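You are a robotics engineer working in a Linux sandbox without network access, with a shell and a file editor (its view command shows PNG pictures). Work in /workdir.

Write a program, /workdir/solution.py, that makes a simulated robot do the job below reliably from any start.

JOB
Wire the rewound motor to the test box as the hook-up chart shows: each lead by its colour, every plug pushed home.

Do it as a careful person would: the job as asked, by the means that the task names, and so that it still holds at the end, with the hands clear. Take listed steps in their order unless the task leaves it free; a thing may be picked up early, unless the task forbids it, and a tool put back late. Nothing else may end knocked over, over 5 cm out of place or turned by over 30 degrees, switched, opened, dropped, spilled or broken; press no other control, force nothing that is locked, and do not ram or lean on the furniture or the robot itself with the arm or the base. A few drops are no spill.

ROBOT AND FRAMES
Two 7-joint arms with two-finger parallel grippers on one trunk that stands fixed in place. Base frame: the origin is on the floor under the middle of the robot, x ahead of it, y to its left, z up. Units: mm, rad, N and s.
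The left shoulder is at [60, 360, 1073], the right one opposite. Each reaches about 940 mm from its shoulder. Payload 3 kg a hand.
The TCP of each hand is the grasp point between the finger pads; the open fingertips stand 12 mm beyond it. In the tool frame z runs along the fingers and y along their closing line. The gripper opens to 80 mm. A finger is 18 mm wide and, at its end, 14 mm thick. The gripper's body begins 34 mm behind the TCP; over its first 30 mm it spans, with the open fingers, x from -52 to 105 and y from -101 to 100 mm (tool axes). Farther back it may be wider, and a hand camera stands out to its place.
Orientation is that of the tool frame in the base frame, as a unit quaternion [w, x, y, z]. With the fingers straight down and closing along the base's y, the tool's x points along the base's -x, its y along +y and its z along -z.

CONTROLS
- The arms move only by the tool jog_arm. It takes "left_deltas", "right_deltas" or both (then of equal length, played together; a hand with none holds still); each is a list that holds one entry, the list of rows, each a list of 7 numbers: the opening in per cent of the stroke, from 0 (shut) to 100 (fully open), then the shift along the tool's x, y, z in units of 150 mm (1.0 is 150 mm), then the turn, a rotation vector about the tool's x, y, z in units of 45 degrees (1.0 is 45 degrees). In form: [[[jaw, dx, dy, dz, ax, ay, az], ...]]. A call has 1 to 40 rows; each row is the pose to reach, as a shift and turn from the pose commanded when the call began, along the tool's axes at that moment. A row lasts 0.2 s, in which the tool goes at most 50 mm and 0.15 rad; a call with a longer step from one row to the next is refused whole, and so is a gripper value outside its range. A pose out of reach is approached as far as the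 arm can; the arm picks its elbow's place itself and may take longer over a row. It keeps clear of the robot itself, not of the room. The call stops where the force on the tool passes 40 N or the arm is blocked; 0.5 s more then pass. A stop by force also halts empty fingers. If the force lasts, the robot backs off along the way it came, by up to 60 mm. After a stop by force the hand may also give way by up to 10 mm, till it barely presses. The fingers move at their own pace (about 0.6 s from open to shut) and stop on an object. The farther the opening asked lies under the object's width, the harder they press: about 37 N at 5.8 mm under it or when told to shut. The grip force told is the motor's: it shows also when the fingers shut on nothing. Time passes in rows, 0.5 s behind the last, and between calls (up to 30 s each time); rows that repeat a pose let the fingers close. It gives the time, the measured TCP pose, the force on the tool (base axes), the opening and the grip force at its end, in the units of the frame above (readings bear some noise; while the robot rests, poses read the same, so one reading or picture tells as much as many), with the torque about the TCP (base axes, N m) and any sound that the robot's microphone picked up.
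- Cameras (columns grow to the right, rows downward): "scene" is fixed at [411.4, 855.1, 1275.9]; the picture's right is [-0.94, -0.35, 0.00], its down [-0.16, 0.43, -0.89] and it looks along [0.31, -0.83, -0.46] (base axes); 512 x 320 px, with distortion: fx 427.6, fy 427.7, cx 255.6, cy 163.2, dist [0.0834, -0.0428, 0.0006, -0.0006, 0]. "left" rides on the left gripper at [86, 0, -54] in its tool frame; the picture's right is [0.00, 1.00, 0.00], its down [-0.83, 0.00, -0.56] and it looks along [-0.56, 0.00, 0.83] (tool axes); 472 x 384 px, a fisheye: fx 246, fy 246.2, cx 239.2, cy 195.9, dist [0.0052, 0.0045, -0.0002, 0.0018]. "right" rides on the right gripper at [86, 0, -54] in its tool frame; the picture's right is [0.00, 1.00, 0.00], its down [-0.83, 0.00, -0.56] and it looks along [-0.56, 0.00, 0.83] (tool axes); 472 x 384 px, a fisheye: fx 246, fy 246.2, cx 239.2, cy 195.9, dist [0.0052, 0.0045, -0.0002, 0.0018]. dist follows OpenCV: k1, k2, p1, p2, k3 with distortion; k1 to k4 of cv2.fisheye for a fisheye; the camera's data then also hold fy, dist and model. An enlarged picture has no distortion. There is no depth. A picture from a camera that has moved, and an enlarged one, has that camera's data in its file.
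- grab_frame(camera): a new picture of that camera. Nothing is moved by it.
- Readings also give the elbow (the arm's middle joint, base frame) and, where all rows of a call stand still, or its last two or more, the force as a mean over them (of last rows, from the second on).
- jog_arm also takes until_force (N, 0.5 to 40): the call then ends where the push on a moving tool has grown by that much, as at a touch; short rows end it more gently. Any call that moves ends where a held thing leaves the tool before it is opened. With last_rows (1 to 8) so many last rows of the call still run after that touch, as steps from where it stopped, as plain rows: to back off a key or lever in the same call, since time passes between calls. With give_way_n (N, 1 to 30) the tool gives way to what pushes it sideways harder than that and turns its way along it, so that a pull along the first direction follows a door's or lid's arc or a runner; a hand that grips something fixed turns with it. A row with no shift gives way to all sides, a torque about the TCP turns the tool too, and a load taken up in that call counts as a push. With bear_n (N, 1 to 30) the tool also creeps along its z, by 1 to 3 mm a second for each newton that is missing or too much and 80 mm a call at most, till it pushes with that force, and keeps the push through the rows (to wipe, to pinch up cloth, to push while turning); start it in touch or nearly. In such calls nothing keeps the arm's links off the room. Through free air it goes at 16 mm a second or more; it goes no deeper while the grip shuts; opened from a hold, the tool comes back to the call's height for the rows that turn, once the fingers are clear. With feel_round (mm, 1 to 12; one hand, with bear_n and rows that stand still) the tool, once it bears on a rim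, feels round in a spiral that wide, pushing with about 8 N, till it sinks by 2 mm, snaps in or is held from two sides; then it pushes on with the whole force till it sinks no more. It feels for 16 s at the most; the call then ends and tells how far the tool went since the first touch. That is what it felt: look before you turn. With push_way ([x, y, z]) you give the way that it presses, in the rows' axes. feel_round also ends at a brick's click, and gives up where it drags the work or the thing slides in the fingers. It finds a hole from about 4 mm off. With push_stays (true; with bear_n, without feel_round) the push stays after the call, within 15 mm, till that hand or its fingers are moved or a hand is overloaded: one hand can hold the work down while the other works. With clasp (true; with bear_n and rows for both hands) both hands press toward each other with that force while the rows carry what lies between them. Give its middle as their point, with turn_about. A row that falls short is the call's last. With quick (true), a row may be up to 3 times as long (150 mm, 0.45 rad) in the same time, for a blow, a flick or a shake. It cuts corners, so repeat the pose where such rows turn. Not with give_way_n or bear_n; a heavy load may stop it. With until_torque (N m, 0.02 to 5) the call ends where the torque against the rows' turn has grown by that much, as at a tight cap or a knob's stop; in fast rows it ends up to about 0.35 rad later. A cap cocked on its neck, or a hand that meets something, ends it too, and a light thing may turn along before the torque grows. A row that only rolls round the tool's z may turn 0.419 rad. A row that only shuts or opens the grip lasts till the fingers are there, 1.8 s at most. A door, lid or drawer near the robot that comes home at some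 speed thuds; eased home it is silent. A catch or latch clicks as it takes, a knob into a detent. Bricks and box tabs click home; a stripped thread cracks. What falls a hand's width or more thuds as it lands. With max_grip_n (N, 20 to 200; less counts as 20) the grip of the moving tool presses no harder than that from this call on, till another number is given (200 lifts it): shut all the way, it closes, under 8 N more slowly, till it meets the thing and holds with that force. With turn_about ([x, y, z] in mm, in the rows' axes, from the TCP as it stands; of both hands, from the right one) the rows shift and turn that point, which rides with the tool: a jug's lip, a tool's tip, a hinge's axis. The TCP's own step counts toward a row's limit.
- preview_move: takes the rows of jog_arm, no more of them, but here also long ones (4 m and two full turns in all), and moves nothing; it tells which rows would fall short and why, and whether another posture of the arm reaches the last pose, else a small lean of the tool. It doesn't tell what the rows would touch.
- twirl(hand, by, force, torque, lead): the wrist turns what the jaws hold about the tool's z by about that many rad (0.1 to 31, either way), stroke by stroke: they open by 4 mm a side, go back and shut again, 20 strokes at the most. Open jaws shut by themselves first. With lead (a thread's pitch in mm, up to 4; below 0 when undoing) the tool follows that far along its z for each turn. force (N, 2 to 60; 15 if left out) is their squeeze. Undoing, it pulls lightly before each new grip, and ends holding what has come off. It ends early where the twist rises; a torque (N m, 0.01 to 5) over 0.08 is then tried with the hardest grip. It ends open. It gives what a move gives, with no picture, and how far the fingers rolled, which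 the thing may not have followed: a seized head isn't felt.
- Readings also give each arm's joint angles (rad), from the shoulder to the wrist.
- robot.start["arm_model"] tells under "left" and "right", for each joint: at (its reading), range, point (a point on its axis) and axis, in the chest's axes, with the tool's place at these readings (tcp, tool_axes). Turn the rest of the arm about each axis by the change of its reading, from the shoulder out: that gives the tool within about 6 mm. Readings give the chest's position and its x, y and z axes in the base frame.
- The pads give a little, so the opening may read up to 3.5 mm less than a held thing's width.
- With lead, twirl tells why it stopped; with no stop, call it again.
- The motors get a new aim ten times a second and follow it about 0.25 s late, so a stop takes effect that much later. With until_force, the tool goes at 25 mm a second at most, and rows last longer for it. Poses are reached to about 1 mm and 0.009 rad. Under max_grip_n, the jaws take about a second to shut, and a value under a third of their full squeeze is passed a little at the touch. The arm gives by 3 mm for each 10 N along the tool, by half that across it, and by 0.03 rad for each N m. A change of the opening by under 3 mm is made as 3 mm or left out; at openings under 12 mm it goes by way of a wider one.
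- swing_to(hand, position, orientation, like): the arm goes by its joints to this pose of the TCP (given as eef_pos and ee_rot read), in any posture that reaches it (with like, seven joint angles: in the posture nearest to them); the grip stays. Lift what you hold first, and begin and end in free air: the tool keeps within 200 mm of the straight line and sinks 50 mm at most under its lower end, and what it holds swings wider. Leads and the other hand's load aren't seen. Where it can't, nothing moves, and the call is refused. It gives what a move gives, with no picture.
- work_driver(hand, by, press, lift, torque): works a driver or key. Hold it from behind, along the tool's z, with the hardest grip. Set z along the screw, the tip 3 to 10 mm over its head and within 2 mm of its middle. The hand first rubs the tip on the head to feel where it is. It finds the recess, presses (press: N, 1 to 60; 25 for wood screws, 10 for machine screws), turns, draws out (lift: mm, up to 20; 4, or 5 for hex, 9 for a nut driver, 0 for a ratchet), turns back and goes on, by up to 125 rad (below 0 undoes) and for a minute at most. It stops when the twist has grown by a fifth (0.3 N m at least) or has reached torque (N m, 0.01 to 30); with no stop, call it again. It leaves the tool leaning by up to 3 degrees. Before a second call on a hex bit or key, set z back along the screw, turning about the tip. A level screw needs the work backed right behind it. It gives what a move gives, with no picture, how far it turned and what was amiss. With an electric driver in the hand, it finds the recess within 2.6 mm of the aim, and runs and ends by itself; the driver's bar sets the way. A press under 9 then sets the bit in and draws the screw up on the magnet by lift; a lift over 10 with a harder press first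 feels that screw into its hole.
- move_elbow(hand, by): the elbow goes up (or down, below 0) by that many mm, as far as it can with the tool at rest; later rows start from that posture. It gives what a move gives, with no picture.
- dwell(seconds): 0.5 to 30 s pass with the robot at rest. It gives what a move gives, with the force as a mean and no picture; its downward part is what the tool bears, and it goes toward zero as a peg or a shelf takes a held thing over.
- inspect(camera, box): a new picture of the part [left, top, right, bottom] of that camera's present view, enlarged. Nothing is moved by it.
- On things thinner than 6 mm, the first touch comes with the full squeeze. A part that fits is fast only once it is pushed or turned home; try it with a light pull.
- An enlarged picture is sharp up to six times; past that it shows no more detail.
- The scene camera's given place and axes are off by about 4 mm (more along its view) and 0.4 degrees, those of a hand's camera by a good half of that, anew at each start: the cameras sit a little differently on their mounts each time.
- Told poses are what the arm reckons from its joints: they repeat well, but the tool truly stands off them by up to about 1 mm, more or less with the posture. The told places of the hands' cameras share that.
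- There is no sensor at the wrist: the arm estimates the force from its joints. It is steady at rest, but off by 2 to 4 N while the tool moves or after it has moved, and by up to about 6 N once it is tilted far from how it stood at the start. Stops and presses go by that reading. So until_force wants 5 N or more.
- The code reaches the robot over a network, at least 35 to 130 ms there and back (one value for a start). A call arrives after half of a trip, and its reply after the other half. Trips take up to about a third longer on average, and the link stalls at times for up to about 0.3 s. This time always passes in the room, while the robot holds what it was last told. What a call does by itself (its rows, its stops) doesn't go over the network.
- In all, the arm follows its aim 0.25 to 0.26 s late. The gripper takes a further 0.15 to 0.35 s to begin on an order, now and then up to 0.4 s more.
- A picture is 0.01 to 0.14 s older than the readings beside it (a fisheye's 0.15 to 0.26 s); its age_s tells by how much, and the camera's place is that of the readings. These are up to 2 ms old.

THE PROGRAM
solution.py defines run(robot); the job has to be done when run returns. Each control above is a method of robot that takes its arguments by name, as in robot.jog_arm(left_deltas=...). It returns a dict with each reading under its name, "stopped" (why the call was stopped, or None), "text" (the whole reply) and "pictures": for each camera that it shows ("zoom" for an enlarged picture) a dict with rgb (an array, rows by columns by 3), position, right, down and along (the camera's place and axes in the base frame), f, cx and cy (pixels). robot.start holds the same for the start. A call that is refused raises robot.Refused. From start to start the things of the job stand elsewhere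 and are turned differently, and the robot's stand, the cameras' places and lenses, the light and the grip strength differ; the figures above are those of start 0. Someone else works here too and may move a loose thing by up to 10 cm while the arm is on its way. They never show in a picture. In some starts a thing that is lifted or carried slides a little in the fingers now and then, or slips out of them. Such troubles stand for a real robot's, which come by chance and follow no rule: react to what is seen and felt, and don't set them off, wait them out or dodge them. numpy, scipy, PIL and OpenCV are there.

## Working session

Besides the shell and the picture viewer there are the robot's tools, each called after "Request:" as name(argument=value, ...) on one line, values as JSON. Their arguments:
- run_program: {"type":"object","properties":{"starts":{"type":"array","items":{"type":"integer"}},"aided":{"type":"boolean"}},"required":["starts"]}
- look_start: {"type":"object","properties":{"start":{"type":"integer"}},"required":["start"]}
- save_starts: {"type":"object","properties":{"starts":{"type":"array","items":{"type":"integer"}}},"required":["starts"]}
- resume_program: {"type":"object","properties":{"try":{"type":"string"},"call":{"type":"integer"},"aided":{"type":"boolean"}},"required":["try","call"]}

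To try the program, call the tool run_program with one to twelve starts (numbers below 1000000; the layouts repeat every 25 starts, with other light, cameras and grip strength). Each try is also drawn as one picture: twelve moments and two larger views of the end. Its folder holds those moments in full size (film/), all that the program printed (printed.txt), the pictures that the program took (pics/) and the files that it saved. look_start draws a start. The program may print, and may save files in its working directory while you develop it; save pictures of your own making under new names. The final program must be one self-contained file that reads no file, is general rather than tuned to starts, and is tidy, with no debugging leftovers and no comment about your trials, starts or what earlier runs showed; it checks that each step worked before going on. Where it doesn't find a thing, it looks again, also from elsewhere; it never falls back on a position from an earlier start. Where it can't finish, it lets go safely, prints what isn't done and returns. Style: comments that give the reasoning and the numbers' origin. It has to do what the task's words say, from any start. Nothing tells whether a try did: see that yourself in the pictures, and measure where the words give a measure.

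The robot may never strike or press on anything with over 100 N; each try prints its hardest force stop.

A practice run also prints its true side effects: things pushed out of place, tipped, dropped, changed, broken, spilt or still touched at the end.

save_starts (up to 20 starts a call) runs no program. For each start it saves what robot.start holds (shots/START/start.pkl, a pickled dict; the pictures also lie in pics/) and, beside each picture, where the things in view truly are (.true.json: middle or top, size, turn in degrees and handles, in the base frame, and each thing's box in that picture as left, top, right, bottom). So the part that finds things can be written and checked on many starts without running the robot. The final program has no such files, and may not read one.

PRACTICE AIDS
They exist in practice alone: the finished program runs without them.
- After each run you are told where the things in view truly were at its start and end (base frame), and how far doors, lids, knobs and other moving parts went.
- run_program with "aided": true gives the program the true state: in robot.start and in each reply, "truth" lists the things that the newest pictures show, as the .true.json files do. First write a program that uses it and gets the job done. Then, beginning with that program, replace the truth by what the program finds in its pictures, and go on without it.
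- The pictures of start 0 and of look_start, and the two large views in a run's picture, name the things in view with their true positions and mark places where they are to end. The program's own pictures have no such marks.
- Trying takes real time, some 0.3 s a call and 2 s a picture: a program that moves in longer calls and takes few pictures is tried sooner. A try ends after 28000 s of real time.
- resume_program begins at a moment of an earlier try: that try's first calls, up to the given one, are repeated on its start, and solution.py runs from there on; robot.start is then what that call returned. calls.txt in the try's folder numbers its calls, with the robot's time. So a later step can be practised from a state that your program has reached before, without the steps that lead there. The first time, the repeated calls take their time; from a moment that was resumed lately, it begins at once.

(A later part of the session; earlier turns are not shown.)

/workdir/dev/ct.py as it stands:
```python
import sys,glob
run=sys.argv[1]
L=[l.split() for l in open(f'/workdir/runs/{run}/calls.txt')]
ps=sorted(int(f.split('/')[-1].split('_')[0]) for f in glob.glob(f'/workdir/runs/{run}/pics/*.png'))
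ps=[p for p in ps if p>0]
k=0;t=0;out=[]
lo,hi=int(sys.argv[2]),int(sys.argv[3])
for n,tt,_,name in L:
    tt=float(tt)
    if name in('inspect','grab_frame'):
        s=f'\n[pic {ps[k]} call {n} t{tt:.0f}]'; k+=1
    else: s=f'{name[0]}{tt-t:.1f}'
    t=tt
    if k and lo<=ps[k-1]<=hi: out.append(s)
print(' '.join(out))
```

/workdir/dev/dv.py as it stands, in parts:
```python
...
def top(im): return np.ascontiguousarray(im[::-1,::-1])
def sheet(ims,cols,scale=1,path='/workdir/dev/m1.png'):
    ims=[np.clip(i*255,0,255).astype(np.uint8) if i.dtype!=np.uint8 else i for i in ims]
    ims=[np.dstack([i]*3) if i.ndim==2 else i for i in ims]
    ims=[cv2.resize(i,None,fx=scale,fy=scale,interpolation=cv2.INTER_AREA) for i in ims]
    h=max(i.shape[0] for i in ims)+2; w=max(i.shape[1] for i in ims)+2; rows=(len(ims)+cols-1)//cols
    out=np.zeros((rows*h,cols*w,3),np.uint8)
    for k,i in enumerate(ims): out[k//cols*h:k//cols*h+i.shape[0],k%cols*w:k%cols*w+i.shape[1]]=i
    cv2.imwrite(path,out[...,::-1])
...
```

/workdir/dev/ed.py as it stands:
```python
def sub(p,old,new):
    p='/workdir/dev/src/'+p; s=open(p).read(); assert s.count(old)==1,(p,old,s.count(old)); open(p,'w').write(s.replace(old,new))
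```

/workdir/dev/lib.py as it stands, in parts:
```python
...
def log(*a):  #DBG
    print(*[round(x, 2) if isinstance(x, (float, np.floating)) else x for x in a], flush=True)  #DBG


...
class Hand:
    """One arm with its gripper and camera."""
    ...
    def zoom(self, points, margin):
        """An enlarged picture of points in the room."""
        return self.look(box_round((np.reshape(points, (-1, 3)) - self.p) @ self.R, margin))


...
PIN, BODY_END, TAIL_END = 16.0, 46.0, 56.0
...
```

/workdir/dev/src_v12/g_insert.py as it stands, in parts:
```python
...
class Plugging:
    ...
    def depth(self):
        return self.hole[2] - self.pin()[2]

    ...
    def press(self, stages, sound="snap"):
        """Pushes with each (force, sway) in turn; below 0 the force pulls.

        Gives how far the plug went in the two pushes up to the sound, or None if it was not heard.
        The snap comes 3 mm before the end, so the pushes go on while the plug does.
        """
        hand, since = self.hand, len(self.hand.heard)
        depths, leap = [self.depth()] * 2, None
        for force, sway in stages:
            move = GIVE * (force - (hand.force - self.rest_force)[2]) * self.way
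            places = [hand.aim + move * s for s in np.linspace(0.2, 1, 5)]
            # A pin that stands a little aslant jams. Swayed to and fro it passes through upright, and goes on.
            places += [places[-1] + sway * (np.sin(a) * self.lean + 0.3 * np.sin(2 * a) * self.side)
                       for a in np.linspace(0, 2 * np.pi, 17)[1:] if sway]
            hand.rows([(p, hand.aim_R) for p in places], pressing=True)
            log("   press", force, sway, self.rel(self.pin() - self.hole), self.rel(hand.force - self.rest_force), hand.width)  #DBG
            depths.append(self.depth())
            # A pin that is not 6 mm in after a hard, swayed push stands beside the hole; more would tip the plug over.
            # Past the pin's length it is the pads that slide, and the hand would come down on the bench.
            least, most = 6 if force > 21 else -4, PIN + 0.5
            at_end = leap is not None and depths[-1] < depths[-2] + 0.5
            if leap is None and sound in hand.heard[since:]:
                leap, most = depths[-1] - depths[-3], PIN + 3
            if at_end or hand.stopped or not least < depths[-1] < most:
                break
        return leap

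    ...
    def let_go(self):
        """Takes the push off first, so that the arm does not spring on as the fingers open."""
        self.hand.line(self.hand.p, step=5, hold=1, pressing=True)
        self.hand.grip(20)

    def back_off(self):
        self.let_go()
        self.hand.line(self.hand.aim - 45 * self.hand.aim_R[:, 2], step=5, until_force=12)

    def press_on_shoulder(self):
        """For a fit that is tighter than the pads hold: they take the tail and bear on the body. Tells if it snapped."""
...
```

View /workdir/dev/m1.png

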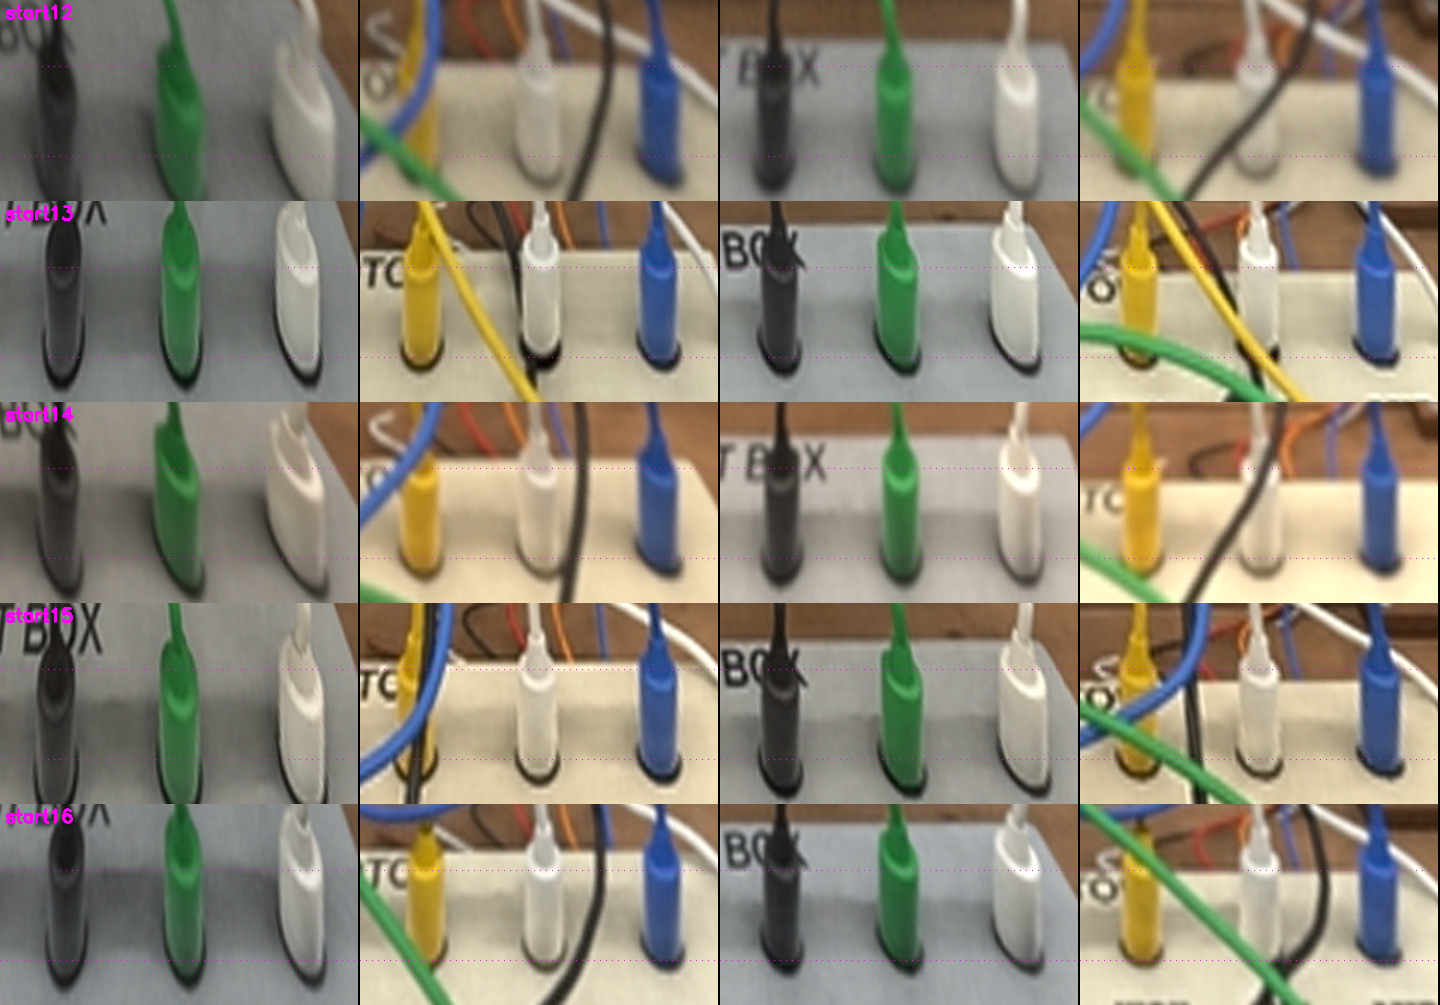

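```bash
cd /workdir/dev; cat > ps.py <<'E'
from dv import *
import sys
ims=[]; run=None
for a in sys.argv[3:]:
    if '_' in a: run=a; continue
    f=glob.glob(f'/workdir/runs/{run}/pics/{int(a):03d}_*.png')[0]
    im=top(cv2.imread(f)[...,::-1]); cv2.putText(im,a,(8,34),0,1.1,(255,0,255),2); ims.append(im)
sheet(ims,int(sys.argv[1]),float(sys.argv[2]))
E
python3 ps.py 4 0.7 072_start13 333 335 362 365 368 371 374 404; grep -v DBG src/h_job.py | cut -c1-150
```

```text
# ---------------------------------------------------------------- the job

SCAN_BOX = (104, 0, 374, 270)       # the part of a hand's picture that its fingers leave free
# These follow from the lead's length, and from how its stiff cable arches.
HANG = 305.0                        # from the TCP that holds one plug to the tip of the other, as it hangs
SPAN = 340.0                        # a loose plug can lie no farther than this from its seated partner
SHEDDING = 470.0                    # lifted this high, a lead lets go of one that it was hooked into
LANDING = 350.0                     # from the motor's socket to where the hanging plug is to touch down
# How far from that socket it comes to lie, and the best way there (degrees from straight ahead), for the
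# middle sockets and those farther out. Beyond the box's end the cable arches wider; the last two ways part.
RESTING = ((228, 110), (168, 114), (150, 96))


class Job:
    def __init__(self, robot):
        self.hands = self.left, self.right = Hand(robot, "left"), Hand(robot, "right")
        self.failures = Trouble, robot.Refused
        self.bench = None
        self.columns = None         # by colour and row: the socket that the chart names
        self.last_seen = {}         # by colour: where a loose plug lay
        self.sides = {}             # by colour: on which side the second plug is to wait, 1 left or -1 right
        self.pluggings = {}         # by colour and row: how the plug was put in
        self.misses = []            # picks that failed: the plug's place and the tool's frame
        self.pushed = []            # colour and row, for each time that a plug was brought to its socket
        self.laid = []              # colour and place, for each time that a plug was laid down
        self.way_back = {}          # by hand: the step that puts down what it has taken

    # ------------------------------------------------------------ looking round

    def find_bench(self):
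        """Finds the boxes and the chart. Gives the words beside the sockets."""
        left, right = self.hands
        left.line((600, 330, 1010), DOWN, step=45)      # out of the other hand's way
        for x, y in ((660, -70), (700, -150), (620, 20)):
            right.line((x, y, 1020), DOWN, step=45, hold=1, jaw=80)
            view = right.look()
            origin, yaw, fit = find_sockets(view, 760)
            if fit > 0.7:
                break
        else:
            raise Trouble("the two socket boxes are not in sight")
        labels = read_labels(right.zoom(origin + SOCKETS @ turn(Z, yaw).T - 20 * X, 22), origin, yaw)
        # The picture gives the height to about 6 mm only; a touch beside the test box's sockets tells it exactly.
        right.line(origin - 22 * X + 45 * Z, jaw=0)
        right.line(right.aim - 21 * Z)
        touched = not right.line(right.aim - 28 * Z, step=2, until_force=6)
        top = right.p[2] - 13.6         # so far the shut fingertips stand beyond the TCP
        right.line(right.aim + 60 * Z)
        if not touched or abs(top - origin[2]) > 9:
            raise Trouble("the test box is not where it seemed to be")
        self.bench = left.bench = right.bench = view.bench = Bench(level(origin) + top * Z, yaw)
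        self.park(right)
        left.line(self.bench.origin + (60, 200, 260), hold=1, step=45, jaw=80)
        self.bench.find_chart([view, left.look()])
        return labels

    def study_chart(self, labels):
        """Reads the chart from about 300 mm before its foot; if that leaves a doubt, from elsewhere."""
        for x, y in ((0, 0), (-50, 0), (-20, -100), (-20, 100), (-110, 0), (50, 0)):
            for view in self.scan(self.bench.chart_foot + (285 + x, y, 0), tilts=(-38,)):
                columns = read_chart(view, labels)
                if columns:
                    return columns
        raise Trouble("the chart could not be read")

    def survey(self):
        """Finds out what is to be done, and where the leads lie."""
        self.columns = self.study_chart(self.find_bench())
        print("The chart asks for " + "; ".join(
            f"{colour} from {self.socket_name(colour, TEST)} to {self.socket_name(colour, MOTOR)}" for colour in COLOURS)
            + " (counted from the left).")
        for side in (1, -1):
            views = self.scan(self.bench.origin + (70, side * 260, -BOX_HEIGHT))
            for colour in set(COLOURS) - set(self.last_seen):
                plugs = [plug for plug in find_plugs(self.bench, views, colour) if plug.score > 0.72]
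                if plugs:
                    self.last_seen[colour] = np.mean([plug.middle for plug in plugs[:2]], 0)
        for colour, (_, col) in self.columns.items():
            # An outer lead is not to cross the others. A middle one has most room where it lies now.
            socket = self.bench.socket(MOTOR, col)
            self.sides[colour] = self.nearest_first(self.last_seen.get(colour, socket) if col in (2, 3) else socket)[0].sign

    def park(self, hand):
        hand.travel(np.array([480, hand.sign * 480, self.bench.table + 280]), DOWN, 200)

    def make_room(self, hand):
        """One hand works at a time; the other waits high up on its own side."""
        other = self.left if hand is self.right else self.right
        if other.sign * other.p[1] < 400 or other.p[2] < self.bench.table + 200:
            self.park(other)

    def nearest_first(self, point):
        return sorted(self.hands, key=lambda hand: -hand.sign * self.bench.local(point)[1])

    def scan(self, spot, tilts=(15, 0, -20)):
        """Two pictures of the table round a spot, from 320 mm up and 90 mm apart: enough to tell heights by."""
        for tilt in tilts:      # the more the fingers point outward, the farther the camera sees
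            R = turn(Y, tilt) @ DOWN
            # The middle of SCAN_BOX looks 23 degrees off the fingers' direction.
            eye = level(spot) + (self.bench.table + 320) * Z - 320 * np.tan(np.radians(23 - tilt)) * X
            for hand in self.nearest_first(spot):
                first, second = (eye - R @ CAMERA + way * (X + hand.sign * Y) for way in (32, -32))
                if hand.posture(second, R, spare=30) is not None and hand.posture(first, R, spare=20) is not None:
                    self.make_room(hand)
                    hand.travel(first, R, 200)
                    hand.line(jaw=80, hold=2)
                    views = [hand.look(SCAN_BOX)]
                    hand.line(second, hold=1)
                    views.append(hand.look(SCAN_BOX))
                    self.bench.note_leads(views)
                    return views
        return []

    def search(self, colour, find, sure):
        """Looks for a colour where it was last seen, then all over the table, till a find scores `sure`.

        Gives the pictures with the clearest find, and all that was found in them.
        """
        bench = self.bench
        spots = [bench.origin + (x, y, -BOX_HEIGHT)
                 for x, y in ((60, 260), (60, -260), (30, 0), (180, 30), (60, 520), (60, -520))]
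        if colour in self.last_seen:
            spots = [self.last_seen[colour]] + sorted(spots, key=lambda spot: norm(spot - self.last_seen[colour]))
        best, result = 0, ([], [])
        for spot in spots:
            if best < sure and self.within_reach_of_cable(colour, spot):
                views = self.scan(spot)
                found = find(bench, views, colour) if views else []
                found = [plug for plug in found if self.within_reach_of_cable(colour, plug.middle)]
                if found and found[0].score > best:
                    best, result = found[0].score, (views, found)
                    self.last_seen[colour] = found[0].middle
        return result

    def within_reach_of_cable(self, colour, point):
        return all(norm(point - self.bench.socket(row, self.columns[colour][row])) < SPAN
                   for row in (TEST, MOTOR) if self.seated(colour, row))

    def seated(self, colour, row):
        return self.bench.plugged[row, self.columns[colour][row]]

    def home(self, colour, row):
        return self.seated(colour, row) and self.pluggings[colour, row][0].home

    # ------------------------------------------------------------ planning

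    def reaches(self, hand, plug, grip):
        """The posture in which the hand takes a plug so, if there is one and the way down to it is free."""
        p, R = grip.pose(plug, self.bench.floor(plug.middle))
        if all(fits(self.bench, p + rise * Z, R, grip.opening + 6, 4) for rise in (0, 25, 50)):
            if hand.posture(p + 90 * Z, R, roll=grip.roll) is not None:
                return hand.posture(p, R, roll=grip.roll)

    def choose_grip(self, hand, plugs, grips, views, clutter):
        """The plainest way for a hand to take one of the plugs: plug and grip, or None.

        Leads may cover the share `clutter` of the strip that a finger sweeps; a cable covers a fifth, a plug half.
        The costs are scaled so that a cable under a finger, a miss and 25 degrees of skew each count about 1.
        """
        def cost(plug, grip):
            p, R = grip.pose(plug, self.bench.floor(plug.middle))
            points = p + np.array([(x, side * y, FINGERTIP - 3) for x in (-8, -4, 0, 4, 8) for side in (-1, 1)
                                   for y in np.linspace(4, grip.opening / 2 + 15, 12)]) @ R.T
            off = norm(np.cross(points - plug.middle, plug.axis))
            # What covers a place in only one picture is a cable in the air.
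            seen = [np.min([view.sample(view.likeness(colour), points) for view in views], 0)
                    * (colour != plug.colour or off > 12) for colour in COLOURS]
            covered = 2 * np.max(seen, 0)[off > 7].mean()
            # After a miss, another plug is preferred; else another turn of the hand, or a narrower opening.
            tried = sum(grip.opening / 20 + (norm(rotvec(R.T @ R_then)) < 0.1)
                        for at, R_then in self.misses if norm(at - plug.middle) < 12)
            doubt = 5 * (1 - plug.score) + 4 * abs(plug.axis[2])
            return grip.cost + 6 * covered + 1 - abs(R[2, 2]) + doubt + tried if covered < clutter else np.inf

        best, choice = np.inf, None
        for least, plug, grip in sorted(((cost(p, g), p, g) for p in plugs for g in grips), key=lambda option: option[0]):
            q = self.reaches(hand, plug, grip) if least < best - 0.3 else None
            if q is not None and least + 0.5 * hand.strain(q) < best:
                best, choice = least + 0.5 * hand.strain(q), (plug, grip)
        return choice

    def choose_hand(self, colour, row, grip):
        """The hand that is to plug in, if possible the one on the lead's side; and which way it leans as it does.

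        That is toward the robot, and at the motor's box a little to the lead's side: with that twist its loop stands up.
        """
        col, side = self.columns[colour][row], self.sides[colour]
        for hand in self.hands[::side]:
            for yaw in ((19, 10, 0, 30, 40, -10, -19) if row == MOTOR else (0, 10, -10, 19, -19)):
                lean = heading(180 - side * yaw)
                R = upright(grip.axis, lean)
                p = self.bench.socket(row, col) + (grip.reach - 6) * Z + 9 * lean
                if fits(self.bench, p, R, 12, 0, (row, col)) and hand.posture(p, R, spare=25) is not None:
                    return hand, lean
        raise Trouble(f"no hand gets at {self.socket_name(colour, row)}")

    def staleness(self, colour, spots):
        """How often the lead was laid at about these spots before; that can't have served, or it would be done."""
        return sum(norm(spots - spot) < 32 for lead, spot in self.laid if lead == colour)

    def resting_places(self, colour, trailed):
        """Places for a lead's second plug while its first is in the motor's socket; the best first."""
        bench, col, side = self.bench, self.columns[colour][MOTOR], self.sides[colour]
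        nearest, liked = RESTING[int(abs(col - 2.5))]
        # The ways lie between the chart and the table's front edge. Put down by hand, the plug can lie farther out.
        spread = (np.arange(80, 121, 4.0), nearest) if trailed else (np.arange(80, 137, 4.0), range(max(nearest, 200), 290, 20))
        angles, distances = (values.ravel() for values in np.meshgrid(*spread))
        ways = heading(side * angles)
        spots = level(bench.socket(MOTOR, col)) + (bench.table + BODY_RADIUS) * Z + distances[:, None] * ways
        room = bench.free_room(spots[:, None] + ways[:, None] * np.arange(-30, LANDING - nearest, 15)[:, None], colour)
        # Room counts up to what the fingers need beside other leads, and the palm beside fixed things.
        worth = np.minimum(room[:, :5].min(1), 45) + 0.4 * trailed * np.minimum(room, 35).mean(1)
        worth += np.minimum(bench.clearance(spots), 70) - 40 * self.staleness(colour, spots)
        worth -= (1.2 if trailed else 0.6) * np.abs(angles - liked) + 0.2 * distances
        axes = heading(side * (angles + 20 * trailed))      # the arching cable turns a trailed plug
        return [Plug(colour, spots[k], axes[k]) for k in np.argsort(-worth)]

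    def open_places(self, colour, near):
        """Places for a plug of a lead that is loose at both ends, well away from the table's edge; roomy, near ones first."""
        bench = self.bench
        spots = (bench.origin + grid(-30, 151, -460, 461, BODY_RADIUS - BOX_HEIGHT, 30.0)).reshape(-1, 3)
        room = np.minimum(bench.free_room(spots, colour), bench.clearance(spots) - 20)
        order = np.argsort(0.05 * norm(spots - near) - np.minimum(room, 65) + 40 * self.staleness(colour, spots))
        return [Plug(colour, spots[k], heading(yaw)) for k in order if room[k] > 28 for yaw in (-90.0, 90.0, 0.0)]

    def hand_over_places(self, colour, giver):
        """Places on the test box, which both hands reach. A black or white plug would not show on its grey."""
        spots = self.bench.origin + np.array([(-4, giver.sign * y, BODY_RADIUS) for y in (0, 40, 80)])
        return [Plug(colour, spot, heading(-80.0 * giver.sign)) for spot in spots
                if colour in HUES and not self.staleness(colour, spot)]

    def carrying_frame(self, hand, p):
        """How the hand carries a lead to p: with its fingers down, or pointing outward if it must reach far."""
        frames = [turn(Z, -0.8 * hand.sign * lean) @ turn(Y, -lean) @ DOWN for lean in (0, 15, 25, 35, 44)]
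        return next((R for R in frames if hand.posture(p, R, spare=0) is not None), frames[-1])

    # ------------------------------------------------------------ picking and putting down

    def pick(self, hand, plug, grip, firmly=False):
        """Takes a loose plug. Gives its tip and axis in the tool frame."""
        floor = self.bench.floor(plug.middle)
        p, R = grip.pose(plug, floor)
        self.misses.append((plug.middle, R))        # it counts as one till the whole step has worked
< truncated lines 246-250 >
...loor)
            if seen.score < (0.45 if k else 0.6):
                raise Trouble(f"the {plug.colour} plug is not where it was seen")
            moved, plug = norm(seen.middle - plug.middle), seen
            p, R = grip.pose(plug, floor)
            hand.line(p + 14 * Z, R, step=5, hold=1, until_force=12)
            if moved < 3 and k > 0:
                break
        # The fingertips go down onto the table. The force is only an estimate, so one stop may be a false one.
        for _ in range(2):
            if hand.line(p - 1.5 * Z, R, step=2, until_force=8) or hand.p[2] < p[2] + 1:
                break
        if hand.p[2] > p[2] + (2.5 if firmly else 6):
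            raise Trouble(f"something lies under the fingers beside the {plug.colour} plug")
        hand.grip(0)
        if not (on_body(hand) if plug.probes is PLUG_PROBES else 1 < hand.width < 5):       # a cable is 4 mm thick
            hand.grip(grip.opening)
            raise Trouble(f"the fingers did not close on the {plug.colour} lead alone")
        self.way_back[hand] = partial(self.put_down, hand, plug, grip)
        axis = unit(plug.axis @ hand.R * (1, 0, 1)) if grip.skew == 0 else grip.axis
        tip = ((plug.at(grip.reach) - hand.p) @ hand.R + grip.reach * axis) * (1, 0, 1)
        return tip, axis

    def put_down(self, hand, place, grip):
        p, R = grip.pose(place, self.bench.floor(place.middle))
        # In the leaning grip the lead is loose at its other end, and can pass over the loops of the others.
        hand.travel(p + 20 * Z, R, LOOP_HEIGHT if grip.angle == LEANING.angle else 110, grip.roll)
        hand.line(p + 1.5 * Z, step=4, until_force=8)
        hand.grip(24)
        self.note_laid(place.colour, place.middle)

    def note_laid(self, colour, spot):
        self.last_seen[colour] = spot
        self.laid.append((colour, spot))

    def recover(self):
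        """After a step that failed: what a hand holds goes back to the table, or else down where it is."""
        for hand in self.hands:
            if hand.holds() and hand in self.way_back:
                with suppress(*self.failures):
                    self.way_back[hand]()
            if hand.holds():
                hand.line(level(hand.aim) + (self.bench.table + 20) * Z, step=5, until_force=8)
            if hand.jaw == 0:
                hand.grip(24)

    def gather(self, hand, colour):
        """Carries the held plug over the loose one, which would catch on other leads if it were dragged."""
        p = level(self.last_seen[colour]) + (self.bench.table + LOOP_HEIGHT) * Z
        hand.travel(p, self.carrying_frame(hand, p + (SHEDDING - LOOP_HEIGHT) * Z), 130)

    def trail(self, plugging, colour):
        """Carries the first plug to the motor's box so that the second comes to lie where it can be taken."""
        hand, bench, taker = plugging.hand, self.bench, self.choose_hand(colour, TEST, SQUARE)[0]
        places = self.resting_places(colour, trailed=True)
        place = next((place for place in places
                      if any(self.reaches(taker, place, grip) is not None for grip in SQUARE.variants(30)[::2])), places[0])
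        way = unit(level(place.middle - plugging.socket))
        self.note_laid(colour, place.middle)
        hand.rise(bench.table + SHEDDING)
        # The cable leaves the hand on its far side, and hangs about 55 mm beyond the TCP; from a leaning hand, less low.
        landing = level(plugging.socket) + LANDING * way + (bench.table + HANG) * Z
        R_high = self.carrying_frame(hand, landing - 55 * X + 30 * Z)
        landing += 55 * unit(level(R_high[:, 0])) - 35 * norm(level(R_high[:, 2])) * Z
        hand.travel(landing + 30 * Z, R_high, LOOP_HEIGHT)
        # Let down slowly, the swinging plug first touches at the middle of its swing, and stays there.
        # Then it is tipped over, and dragged the last way, which lines it up. The lower the hand
        # stays, the farther from the boxes the plug is left; so it passes in front of the seated plugs.
        R, before = plugging.attitude(), plugging.socket - 28 * X
        low = plugging.free_height(before + 170 * way, before + 14 * Z, R)
        end = level(before) + low * Z - R @ plugging.tip
        for p, R_there, step in ((landing - 30 * Z - 20 * way, R_high, 3), (end + 170 * way, R, 18), (end, R, 15)):
            if not hand.line(p, R_there, step):
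                raise Trouble(f"the hand was stopped as it carried the {colour} lead")

    def draw_out(self, hand, colour, grip):
        """Lifts a held lead and lays it straight beside the boxes; let down on the spot, it might slide off the table."""
        bench, out = self.bench, hand.sign * Y
        lanes = bench.origin + grid(-30, 121, 180, 571, BODY_RADIUS - BOX_HEIGHT, 15.0) * (1, hand.sign, 1)
        room = np.minimum(bench.free_room(lanes, colour), 45)
        # The hanging plug is dragged the first 60 mm of its lane, and will be taken there.
        for lane in lanes[np.argsort(40 * self.staleness(colour, lanes[:, 4]) - room.mean(1) - room[:, 2:7].min(1))]:
            end, R = grip.pose(Plug(colour, lane[-1], out), bench.table)
            landing = lane[0] + 55 * out + HANG * Z
            if all(hand.posture(p, R) is not None for p in (landing + 30 * Z, end)):
                break
        self.gather(hand, colour)
        hand.travel(landing + 30 * Z, R, HANG + 60)
        if hand.line(landing - 30 * Z + 20 * out, step=3) and hand.line(end + 50 * (Z - out), step=12):
            hand.line(end + 6 * Z, step=5, until_force=8)
            hand.grip(24)
        if hand.holds():
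            raise Trouble(f"the hand was stopped as it carried the {colour} lead")
        self.note_laid(colour, lane[4])

    # ------------------------------------------------------------ the steps for one lead

    def carry(self, plugging, colour):
        if plugging.row == TEST:
            R = plugging.attitude()
            plugging.hand.travel(plugging.socket + 70 * Z - 15 * X - R @ plugging.tip, R, 110)
        else:
            if plugging.last_pose:      # it has been in the socket already
                self.gather(plugging.hand, colour)
            self.trail(plugging, colour)

    def seat(self, plugging, colour):
        """Carries a held plug to its socket and pushes it home."""
        for anew in (True, False, True, False):     # carried anew, its own cable falls another way
            if anew:
                self.carry(plugging, colour)
            self.pushed.append((colour, plugging.row))
            if plugging.run(attempt=self.pushed.count(self.pushed[-1])):
                return
        raise Trouble("the plug did not go home")

    def plug_in(self, hand, plug, grip, row, lean):
        plugging = Plugging(hand, row, self.columns[plug.colour][row], lean, *self.pick(hand, plug, grip, firmly=True))
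        # Should the plug have to be put down again, it is laid so that its cable runs straight.
        if row == MOTOR:
            self.way_back[hand] = partial(self.draw_out, hand, plug.colour, LEANING)
        else:
            places = self.resting_places(plug.colour, trailed=False)
            place = next((place for place in places if self.reaches(hand, place, SQUARE) is not None), plug)
            self.way_back[hand] = partial(self.put_down, hand, place, SQUARE)
        self.pluggings[plug.colour, row] = plugging, self.way_back[hand]
        self.seat(plugging, plug.colour)

    def pull_out(self, colour, row):
        plugging, way_back = self.pluggings[colour, row]
        hand, self.way_back = plugging.hand, {}
        self.make_room(hand)
        plugging.undo()
        hand.rise(hand.aim[2] + plugging.depth() + 50)      # over the seated plugs
        # Another lead's loop may have been shut in behind the plug, so the hand leaves gently.
        if not hand.line(hand.aim + 130 * unit(level(self.last_seen[colour] - hand.p)), step=5, until_force=12):
            raise Trouble("a cable is caught between the fingers")
        self.way_back[hand] = way_back
        return plugging

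    def fetch_by_cable(self, colour):
        """Neither plug can be taken: the lead is lifted by its cable and drawn out."""
        views, stretches = self.search(colour, find_cable, 0.4)
        stretches += [Plug(colour, s.middle, -s.axis, s.score, s.probes) for s in stretches]
        for hand in self.nearest_first(stretches[0].middle) if stretches else ():
            choice = self.choose_grip(hand, stretches, CABLE_GRIPS, views, 0.5)
            if choice:
                self.pick(hand, *choice)
                self.draw_out(hand, colour, SQUARE)
                return
        raise Lost("no part of it is in sight and within reach")

    def move(self, hand, plug, grip, taker, wanted):
        """Lays a plug where the `taker` can take it with the `wanted` grip; tells if there is such a place."""
        straight = Grip(grip.angle, grip.reach)
        if self.seated(plug.colour, MOTOR):
            places = self.resting_places(plug.colour, trailed=False)
        else:
            places = self.hand_over_places(plug.colour, hand) * (hand is not taker) + self.open_places(plug.colour, plug.middle)
        for place in places:
            if self.reaches(taker, place, wanted) is not None and self.reaches(hand, place, straight) is not None:
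                self.pick(hand, plug, grip)
                if place.middle[2] > self.bench.origin[2]:      # a lead hooked into this one would be dragged between the boxes
                    hand.rise(self.bench.table + SHEDDING)
                    hand.line(level(hand.aim) + (self.bench.table + HANG - 60) * Z, step=8)
                self.put_down(hand, place, straight)
                return True
        return False

    def make_handy(self, colour, plugs, views, taker, wanted):
        """None of the plugs can be taken as it lies: one is moved, or else the whole lead."""
        for hand in self.nearest_first(plugs[0].middle) if plugs else ():
            choice = self.choose_grip(hand, plugs, ANY_GRIPS, views, 0.35)
            if choice and self.move(hand, *choice, taker, wanted):
                return
        if self.seated(colour, MOTOR):      # the first plug comes out again, and the lead is trailed another way
            self.seat(self.pull_out(colour, MOTOR), colour)
        else:
            self.fetch_by_cable(colour)

    def advance(self, colour, finish):
        """One step with a lead; tells if it is done.

        Without `finish`, it is done when it is in the motor's box and its other plug lies ready to be taken.
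        """
        if self.seated(colour, TEST) and not self.seated(colour, MOTOR):        # that end has come out: the lead is begun anew
            self.draw_out(self.pull_out(colour, TEST).hand, colour, SQUARE)
        for row in (TEST, MOTOR):
            if self.seated(colour, row) and not self.home(colour, row):         # it had to be left standing in its socket
                hand = self.pull_out(colour, row).hand
                self.way_back[hand]()
        if self.seated(colour, TEST):
            return True
        row, wanted = (TEST, SQUARE) if self.seated(colour, MOTOR) else (MOTOR, LEANING)
        hand, lean = self.choose_hand(colour, row, wanted)
        views, plugs = self.search(colour, find_plugs, 0.74)
        # Two plugs that lie against each other share their misses.
        missed = {plug: sum(norm(at - plug.middle) < 25 for at, _ in self.misses) for plug in plugs}
        choice = self.choose_grip(hand, [plug for plug in plugs if missed[plug] < 2], wanted.variants(30), views, 0.13)
        if choice and row == TEST and not finish:
            return True
        if choice:
            self.plug_in(hand, *choice, row, lean)
        else:
            self.make_handy(colour, [plug for plug in plugs if missed[plug] < 3], views, hand, wanted)
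        self.misses.clear()     # the leads lie differently now
        return self.seated(colour, TEST)

    # ------------------------------------------------------------ the whole job

    def work_on(self, colour, finish):
        for _ in range(7):
            try:
                if self.advance(colour, finish):
                    return
            except self.failures as trouble:
                print(f"With the {colour} lead, {trouble}.")
                self.recover()
                if isinstance(trouble, Lost):
                    return

    def wire(self):
        """From the middle outward, so that the hand never passes a seated plug's cable on its way in.

        A finished lead falls into a loop toward the side that it came from, and would cover the motor's
        outer sockets. So the four outer leads go into the motor's box first, and are finished from the top down.
        """
        leads = sorted(COLOURS, key=lambda colour: abs(self.columns[colour][MOTOR] - 2.4))
        for group in (leads[:2], leads[2:]):
            for colour in group:
                if not self.home(colour, MOTOR):
                    self.work_on(colour, finish=False)
            for colour in 2 * group[::-1]:      # a plug that lay against another is free at its second turn
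                self.work_on(colour, finish=True)

    def check(self):
        """Tells if each socket still holds its plug. The look is aslant: from above, a black plug is like a bare collar."""
        bench = self.bench
        views = self.scan(bench.origin + (80, 0, -BOX_HEIGHT), tilts=(-12,))
        bare = np.array([[[emptiness(view, bench.socket(row, col)) for col in range(6)] for row in (TEST, MOTOR)]
                         for view in views])
        # A cable may hide a collar in one picture. But a plug pops as it comes out; if none did, both must agree.
        popped = any("pop" in hand.heard for hand in self.hands)
        bench.plugged &= (bare.max(0) if popped else bare.min(0)) < 0.7
        return not self.missing()

    def clear_hands(self):
        """Puts down what is still held, and takes both hands away."""
        if self.bench is None:      # then they are still high up and empty
            return
        for step in (self.recover, lambda: self.park(self.left), lambda: self.park(self.right)):
            try:
                step()
            except self.failures as trouble:
                print(f"As the hands were cleared, {trouble}.")

    def socket_name(self, colour, row):
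        return f"{('test', 'motor')[row]} socket {self.columns[colour][row] + 1}"

    def missing(self):
        return [f"the {colour} lead in {self.socket_name(colour, row)}" for colour in COLOURS for row in (TEST, MOTOR)
                if not self.home(colour, row)]

    def report(self):
        if not self.columns:
            print("Not done: no lead is plugged in, since the boxes and the chart were not made out.")
        else:
            print("Not done: " + ", ".join(self.missing()) + "." if self.missing() else "All twelve plugs have snapped home.")
```

View /workdir/dev/m1.png

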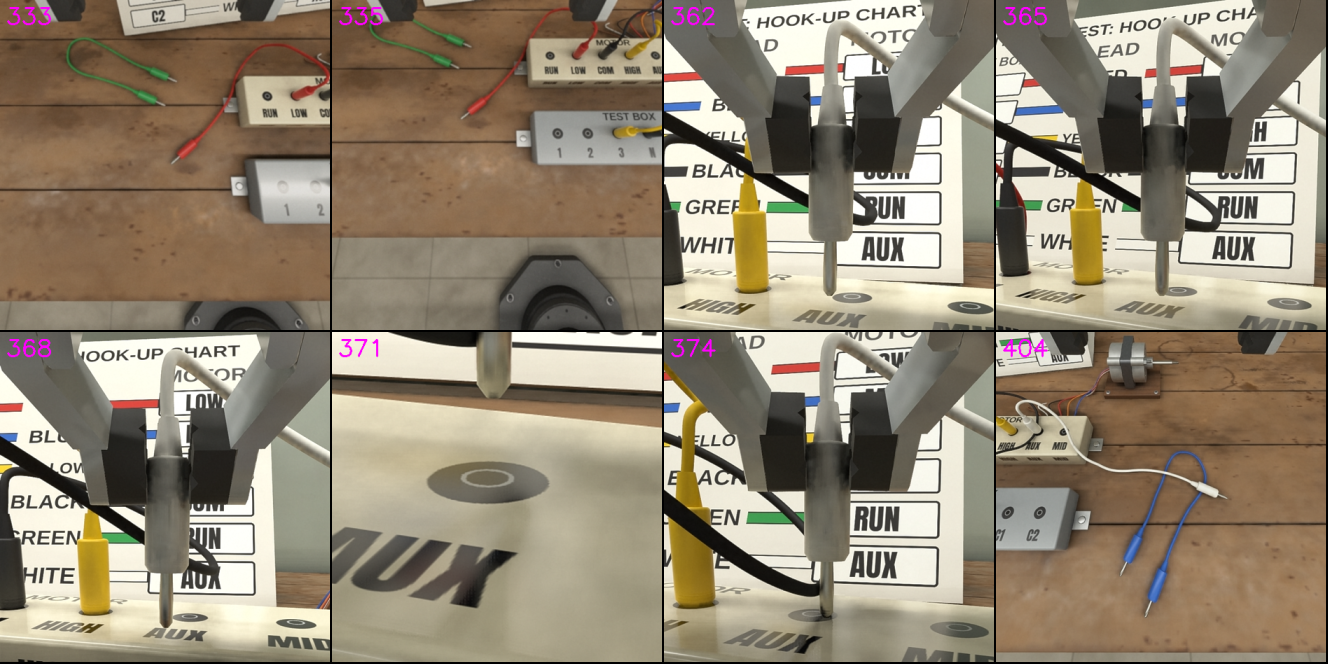

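```bash
cd /workdir/dev; sed -n 1,28p src/e_fine.py | cut -c1-150; sed -n 70,140p src/e_fine.py | cut -c1-150; grep -n DBG src/g_insert.py | cut -c1-200; cat src/z_run.py; cat ev.sh; grep -n "def look" -A22 src/b_arm.py | cut -c1-150; grep -n "STEEP_ANGLE\|^LEANING\|^SQUARE" src/f_grips.py
```

```text
# ---------------------------------------------------------------- measuring close up

def slopes(view, blur):
    """How sharply the colour changes along the picture's rows and along its columns."""
    c = cv2.GaussianBlur(np.sqrt(view.rgb.astype(np.float32)), (0, 0), blur)
    # The root keeps one glaring edge from outvoting many faint ones.
    return [np.sqrt(blur * norm(cv2.Sobel(c, -1, dx, 1 - dx)) + 0.3) for dx in (1, 0)]


def outline(eye_along, eye_off):
    """Points (along, across, toward the eye) on a plug's sides and on its ends, as seen from an eye."""
    sides = [(s, side * r, r * r / eye_off) for side in (-1, 1) for s, r in
             [(s, 1.9) for s in np.arange(3, 15.0)] + [(s, 5.95) for s in np.arange(18, 45, 2.0)]
             + [(s, np.interp(s, (BODY_END, TAIL_END), (3.5, 2.75))) for s in np.arange(47, 56, 2.0)]]
    ends = []
    # Each end is chamfered: of its two rims, the one that looks farthest out makes the outline.
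    for way, rims, across in ((-1, ((0, 0.9), (1.2, 1.6), (2.2, 1.9)), np.linspace(-0.7, 0.7, 5)),
                              (-1, ((PIN, 5.0), (PIN + 1, 6.0)), np.outer((-1, 1), np.linspace(2.7, 4.7, 6)).ravel()),
                              (1, ((BODY_END, 5.0), (BODY_END - 1, 6.0)), np.outer((-1, 1), np.linspace(3.9, 4.8, 5)).ravel()),
                              (1, ((TAIL_END, 2.75),), (-2.5, -2.3, 2.3, 2.5))):
        for w in across:
            choices = [(s, w, m * np.sqrt(r * r - w * w)) for s, r in rims for m in (-1, 1)]
            ends.append(max(choices, key=lambda c: way * (c[0] - eye_along) / (eye_off - c[2])))
    return np.array(sides), np.array(ends)


def measure_socket(view, guess):
    """The middle of the dark collar near `guess`, and how clear its edge is: over 0.5 if nothing hides it."""
    rim = heading(np.arange(0, 360, 6.0))

    def contrast(centres, image, gap):
        at = view.project(centres[:, None] + SOCKET_RADIUS * rim)
        along = np.roll(at, 1, 1) - np.roll(at, -1, 1)
        out = unit(along[..., ::-1] * (1, -1))
        out *= np.sign(np.sum(out * (at - at.mean(1, keepdims=True)), -1, keepdims=True))
        return np.tanh((sample(image, at + gap * out) - sample(image, at - gap * out)) / 40).mean(1)

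    coarse, fine = (cv2.GaussianBlur(view.rgb.astype(np.float32).mean(-1), (0, 0), blur) for blur in (4.0, 1.5))
    steps = np.arange(-11, 11.1, 1.0)
    centres = guess + np.stack(np.meshgrid(steps, steps, steps[3:-3]), -1).reshape(-1, 3)
    centre = climb(lambda c: contrast(c, coarse, 4.0), centres[contrast(centres, coarse, 6.0).argmax()], (1, 1, 1), 10)[0]
    return climb(lambda c: contrast(c, fine, 1.0), centre, (0.3, 0.3, 0.3), 20)
40:    def rel(self, p):  #DBG
41:        return np.array([p @ self.lean, p @ self.side, p[2]])  #DBG
90:            log("   socket", self.rel(looks[-1][0] - self.socket), "clear", looks[-1][1])  #DBG
111:        before = self.pin()  #DBG
120:        self.sized = hole  #DBG
121:        log("   hole touch", self.rel(self.hole - hole), "tip moved", self.rel(self.pin() - before), "tilt", self.rel(R @ self.axis), "reach", hand.p[2] - self.socket[2])  #DBG
142:                log("   poke", deep, side, self.rel(self.pin() - self.hole), self.rel(hand.force - self.rest_force))  #DBG
145:            log("    miss", self.rel(self.pin() - self.hole), self.rel(hand.force - self.rest_force))  #DBG
159:        log("   steepen", angle)  #DBG
186:            log("   press", force, sway, self.rel(self.pin() - self.hole), self.rel(hand.force - self.rest_force), hand.width)  #DBG
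213:        log("   sweep", ends[0] + R @ self.tip - self.hole, ends[1] + R @ self.tip - self.hole)  #DBG
262:                log("   DATA", hand.side, self.row, "sized", self.rel(self.pin() - self.sized), "touch", self.rel(self.pin() - self.hole), "leap", leap)  #DBG


def run(robot):
    job = Job(robot)
    for _ in range(3):      # each round takes up what the one before has left undone
        try:
            if not job.last_seen:
                job.survey()
            job.wire()
            if job.check():
                break
        except Exception as trouble:        # whatever it is, the hands are to end empty and clear
            print(f"The work was held up: {trouble}.")
            import traceback; traceback.print_exc()  #DBG
            job.clear_hands()
    job.clear_hands()
    job.report()
    log('DONE', job.bench.plugged.sum(), job.bench.plugged.astype(int).tolist(), job.left.time, job.right.time)  #DBG
for d in /workdir/runs/$1_*; do echo "== $(basename $d)"; W=400 ./lg2.sh $(basename $d) | grep -E "!|sweep|draw|clear 0\.[0-4]|misses [3-9]" | grep -v -E "check|DONE" | sed 's/ | s \[.*| IN/ IN/' | cut -c1-200; done
216:    def look(self, box=None):
217-        """A picture from the hand's camera, or an enlarged one of the part `box` of it."""
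218-        if box is None:
219-            reply = self.robot.grab_frame(camera=self.side)
220-        else:
221-            reply = self.robot.inspect(camera=self.side, box=[int(v) for v in box])
222-        self.listen(reply)
223-        view = View(reply["pictures"][self.side if box is None else "zoom"], self.p, self.R, self.width)
224-        view.bench = self.bench
225-        Hand.count = getattr(Hand, "count", 0) + 1  #DBG
226-        log("   picture", Hand.count, self.side, "t", self.time)  #DBG
227-        pickle.dump(dict(pic=view.pic, p=self.p, R=self.R, width=self.width, side=self.side, bench=self.bench and (self.bench.origin, self.bench.R
228-        return view
229-
230-    def zoom(self, points, margin):
231-        """An enlarged picture of points in the room."""
232-        return self.look(box_round((np.reshape(points, (-1, 3)) - self.p) @ self.R, margin))
233-
234-
235-def box_round(points, margin):
236-    """The smallest square of a hand's picture that holds the points (tool frame), plus `margin` pixels."""
237-    c = (points - CAMERA) @ CAMERA_AXES.T
238-    uv = unit(c[:, :2]) * np.arctan2(norm(c[:, :2]), c[:, 2])[:, None] * 246 + (239, 196)       # the lens, roughly
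37:LEANING = Grip(44, 41.0)
38:STEEP_ANGLE = 33        # the lean at which the camera clears the test box when the plug is home
41:SQUARE = Grip(-90, 38.5, roll=0.3)
```

```bash
cd /workdir/dev; python3 ct.py 072_start16 100 260 | cut -c1-200
```

```text
[pic 106 call 86 t150] j1.6 
[pic 108 call 88 t152] s2.9 j1.5 
[pic 111 call 91 t156] j2.5 
[pic 114 call 93 t159] j1.0 j2.2 j1.6 j8.6 j7.3 j1.2 s1.5 s1.6 j5.0 j3.3 j3.0 
[pic 129 call 105 t195] j0.8 j0.9 j0.7 
[pic 133 call 109 t198] j1.1 j0.9 
[pic 136 call 112 t200] j1.6 j1.4 
[pic 140 call 115 t203] j1.2 j3.1 
[pic 143 call 118 t207] j1.5 j2.6 j1.7 j1.6 j1.5 j4.8 j4.8 j4.7 j1.6 j1.5 j2.5 j6.1 s1.7 s1.5 j1.8 
[pic 162 call 134 t247] j1.6 
[pic 164 call 136 t248] s2.5 j1.2 
[pic 167 call 139 t252] j1.6 
[pic 169 call 141 t254] s2.9 s1.9 s1.8 s1.9 j1.7 
[pic 176 call 147 t264] j2.5 
[pic 178 call 149 t266] j1.1 j2.1 j1.6 j5.1 s1.9 s1.9 s2.0 j1.0 
[pic 188 call 158 t283] j1.0 j0.8 
[pic 191 call 161 t285] j1.0 j0.7 
[pic 195 call 164 t287] j1.9 j1.3 
[pic 198 call 167 t290] j1.6 j3.4 
[pic 201 call 170 t295] j1.3 j2.6 j2.6 j2.5 j2.6 j2.5 j2.6 j2.5 j1.8 j1.5 j1.6 j4.7 j4.8 j3.3 
[pic 218 call 185 t332] j0.8 j0.7 
[pic 221 call 188 t334] j0.9 j0.8 
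[pic 225 call 191 t335] j1.9 j1.1 
[pic 228 call 194 t338] j1.5 j6.2 j3.1 s2.1 s1.9 s1.7 s1.6 j1.1 j1.6 j1.6 j8.7 j1.7 s1.8 s1.8 s1.8 s1.8 s1.7 j1.8 
[pic 249 call 213 t382] j1.5 
[pic 251 call 215 t384] s2.9 s1.9 s1.9 s1.8 s1.7 j1.6 
[pic 259 call 222 t396] j2.4
```

```bash
cd /workdir/dev; python3 ps.py 5 0.6 072_start16 167 176 178 188 198 201 218 228 249 251
```

```text
(no output)
```

View /workdir/dev/m1.png

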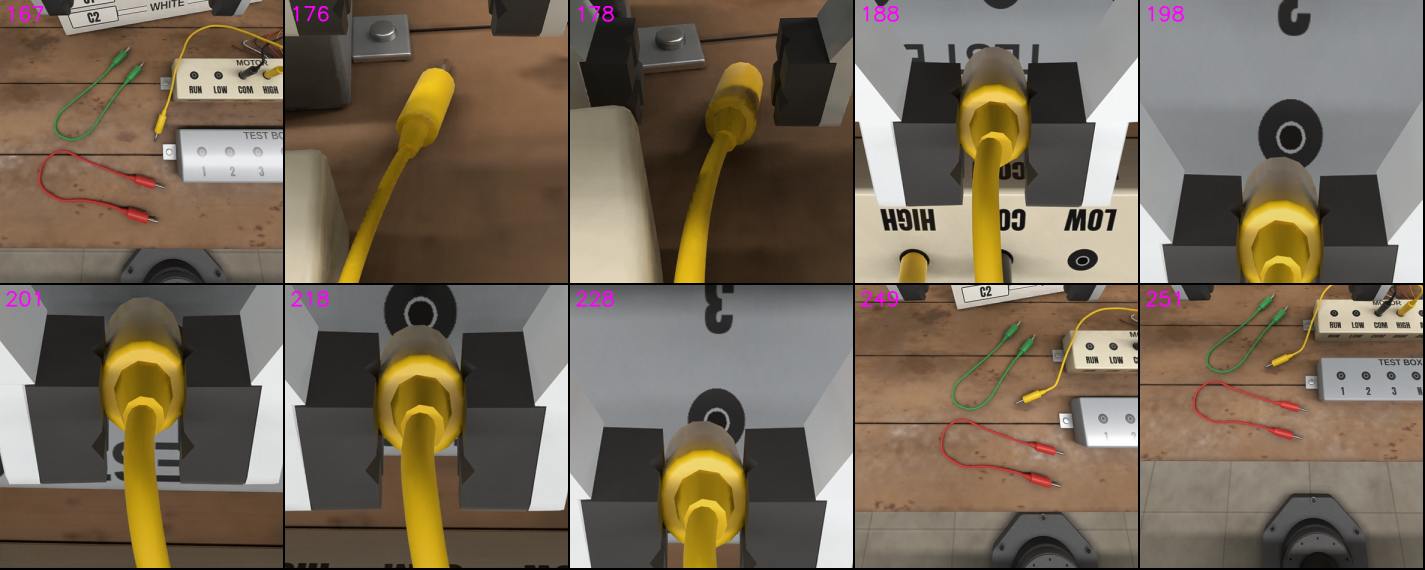

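```bash
cd /workdir/dev; python3 - <<'E'
from ed import sub
sub('g_insert.py','''            least, most = 6 if force > 21 else -4, PIN + 0.5
''','''            least, most = 6 if force > 21 else -4, PIN + 0.5 if force > 0 else np.inf
''')
sub('g_insert.py','''    def back_off(self):
        self.let_go()
''','''    def back_off(self):
        self.let_go()
        self.hand.zoom([self.hole, self.hole + 42 * Z], 22)  #DBG
        log("   SEAT", Hand.count, self.row, self.col, *self.hole.round(2), self.depth())  #DBG
''')
E
python3 build.py; cat lg2.sh | head -20
```

```text
1851 lines
#!/bin/bash
# events only: lg2.sh run_dir_prefix [from] [to]
f=$(ls -d /workdir/runs/$1*/ | head -1)printed.txt
python3 - $f <<'P' | cut -c1-${W:-150} | sed -n "${2:-1},${3:-400}p"
import sys,re
n=0; out=[]; miss=0; press=0; socks=[]; lastpress=''
for l in open(sys.argv[1]):
    l=re.sub(r' +',' ',l.strip()).replace('[ ','[').replace(' ]',']'); l=re.sub(r' dip -?0 ',' ',l)
    w=l.split(' ')[0]
    if w=='picture': n=int(l.split()[1]); continue
    if w in('prior','survey','grid','touch','held','close','trailed','gripped','steepen') or l.startswith('heard: snap'): continue
    if w=='stopped':
        if 'changed by as much' in l: continue
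        l=re.sub(r'stopped in row.*hand\): ','',l)
    if w=='socket': socks.append(l.split()[-1]); continue
    if w=='hole': hole=l; continue
    if w=='miss': miss+=1; continue
    if w=='poke': continue
    if w=='press': press+=1; lastpress=l.split()[1]; continue
    if w=='DATA':
```

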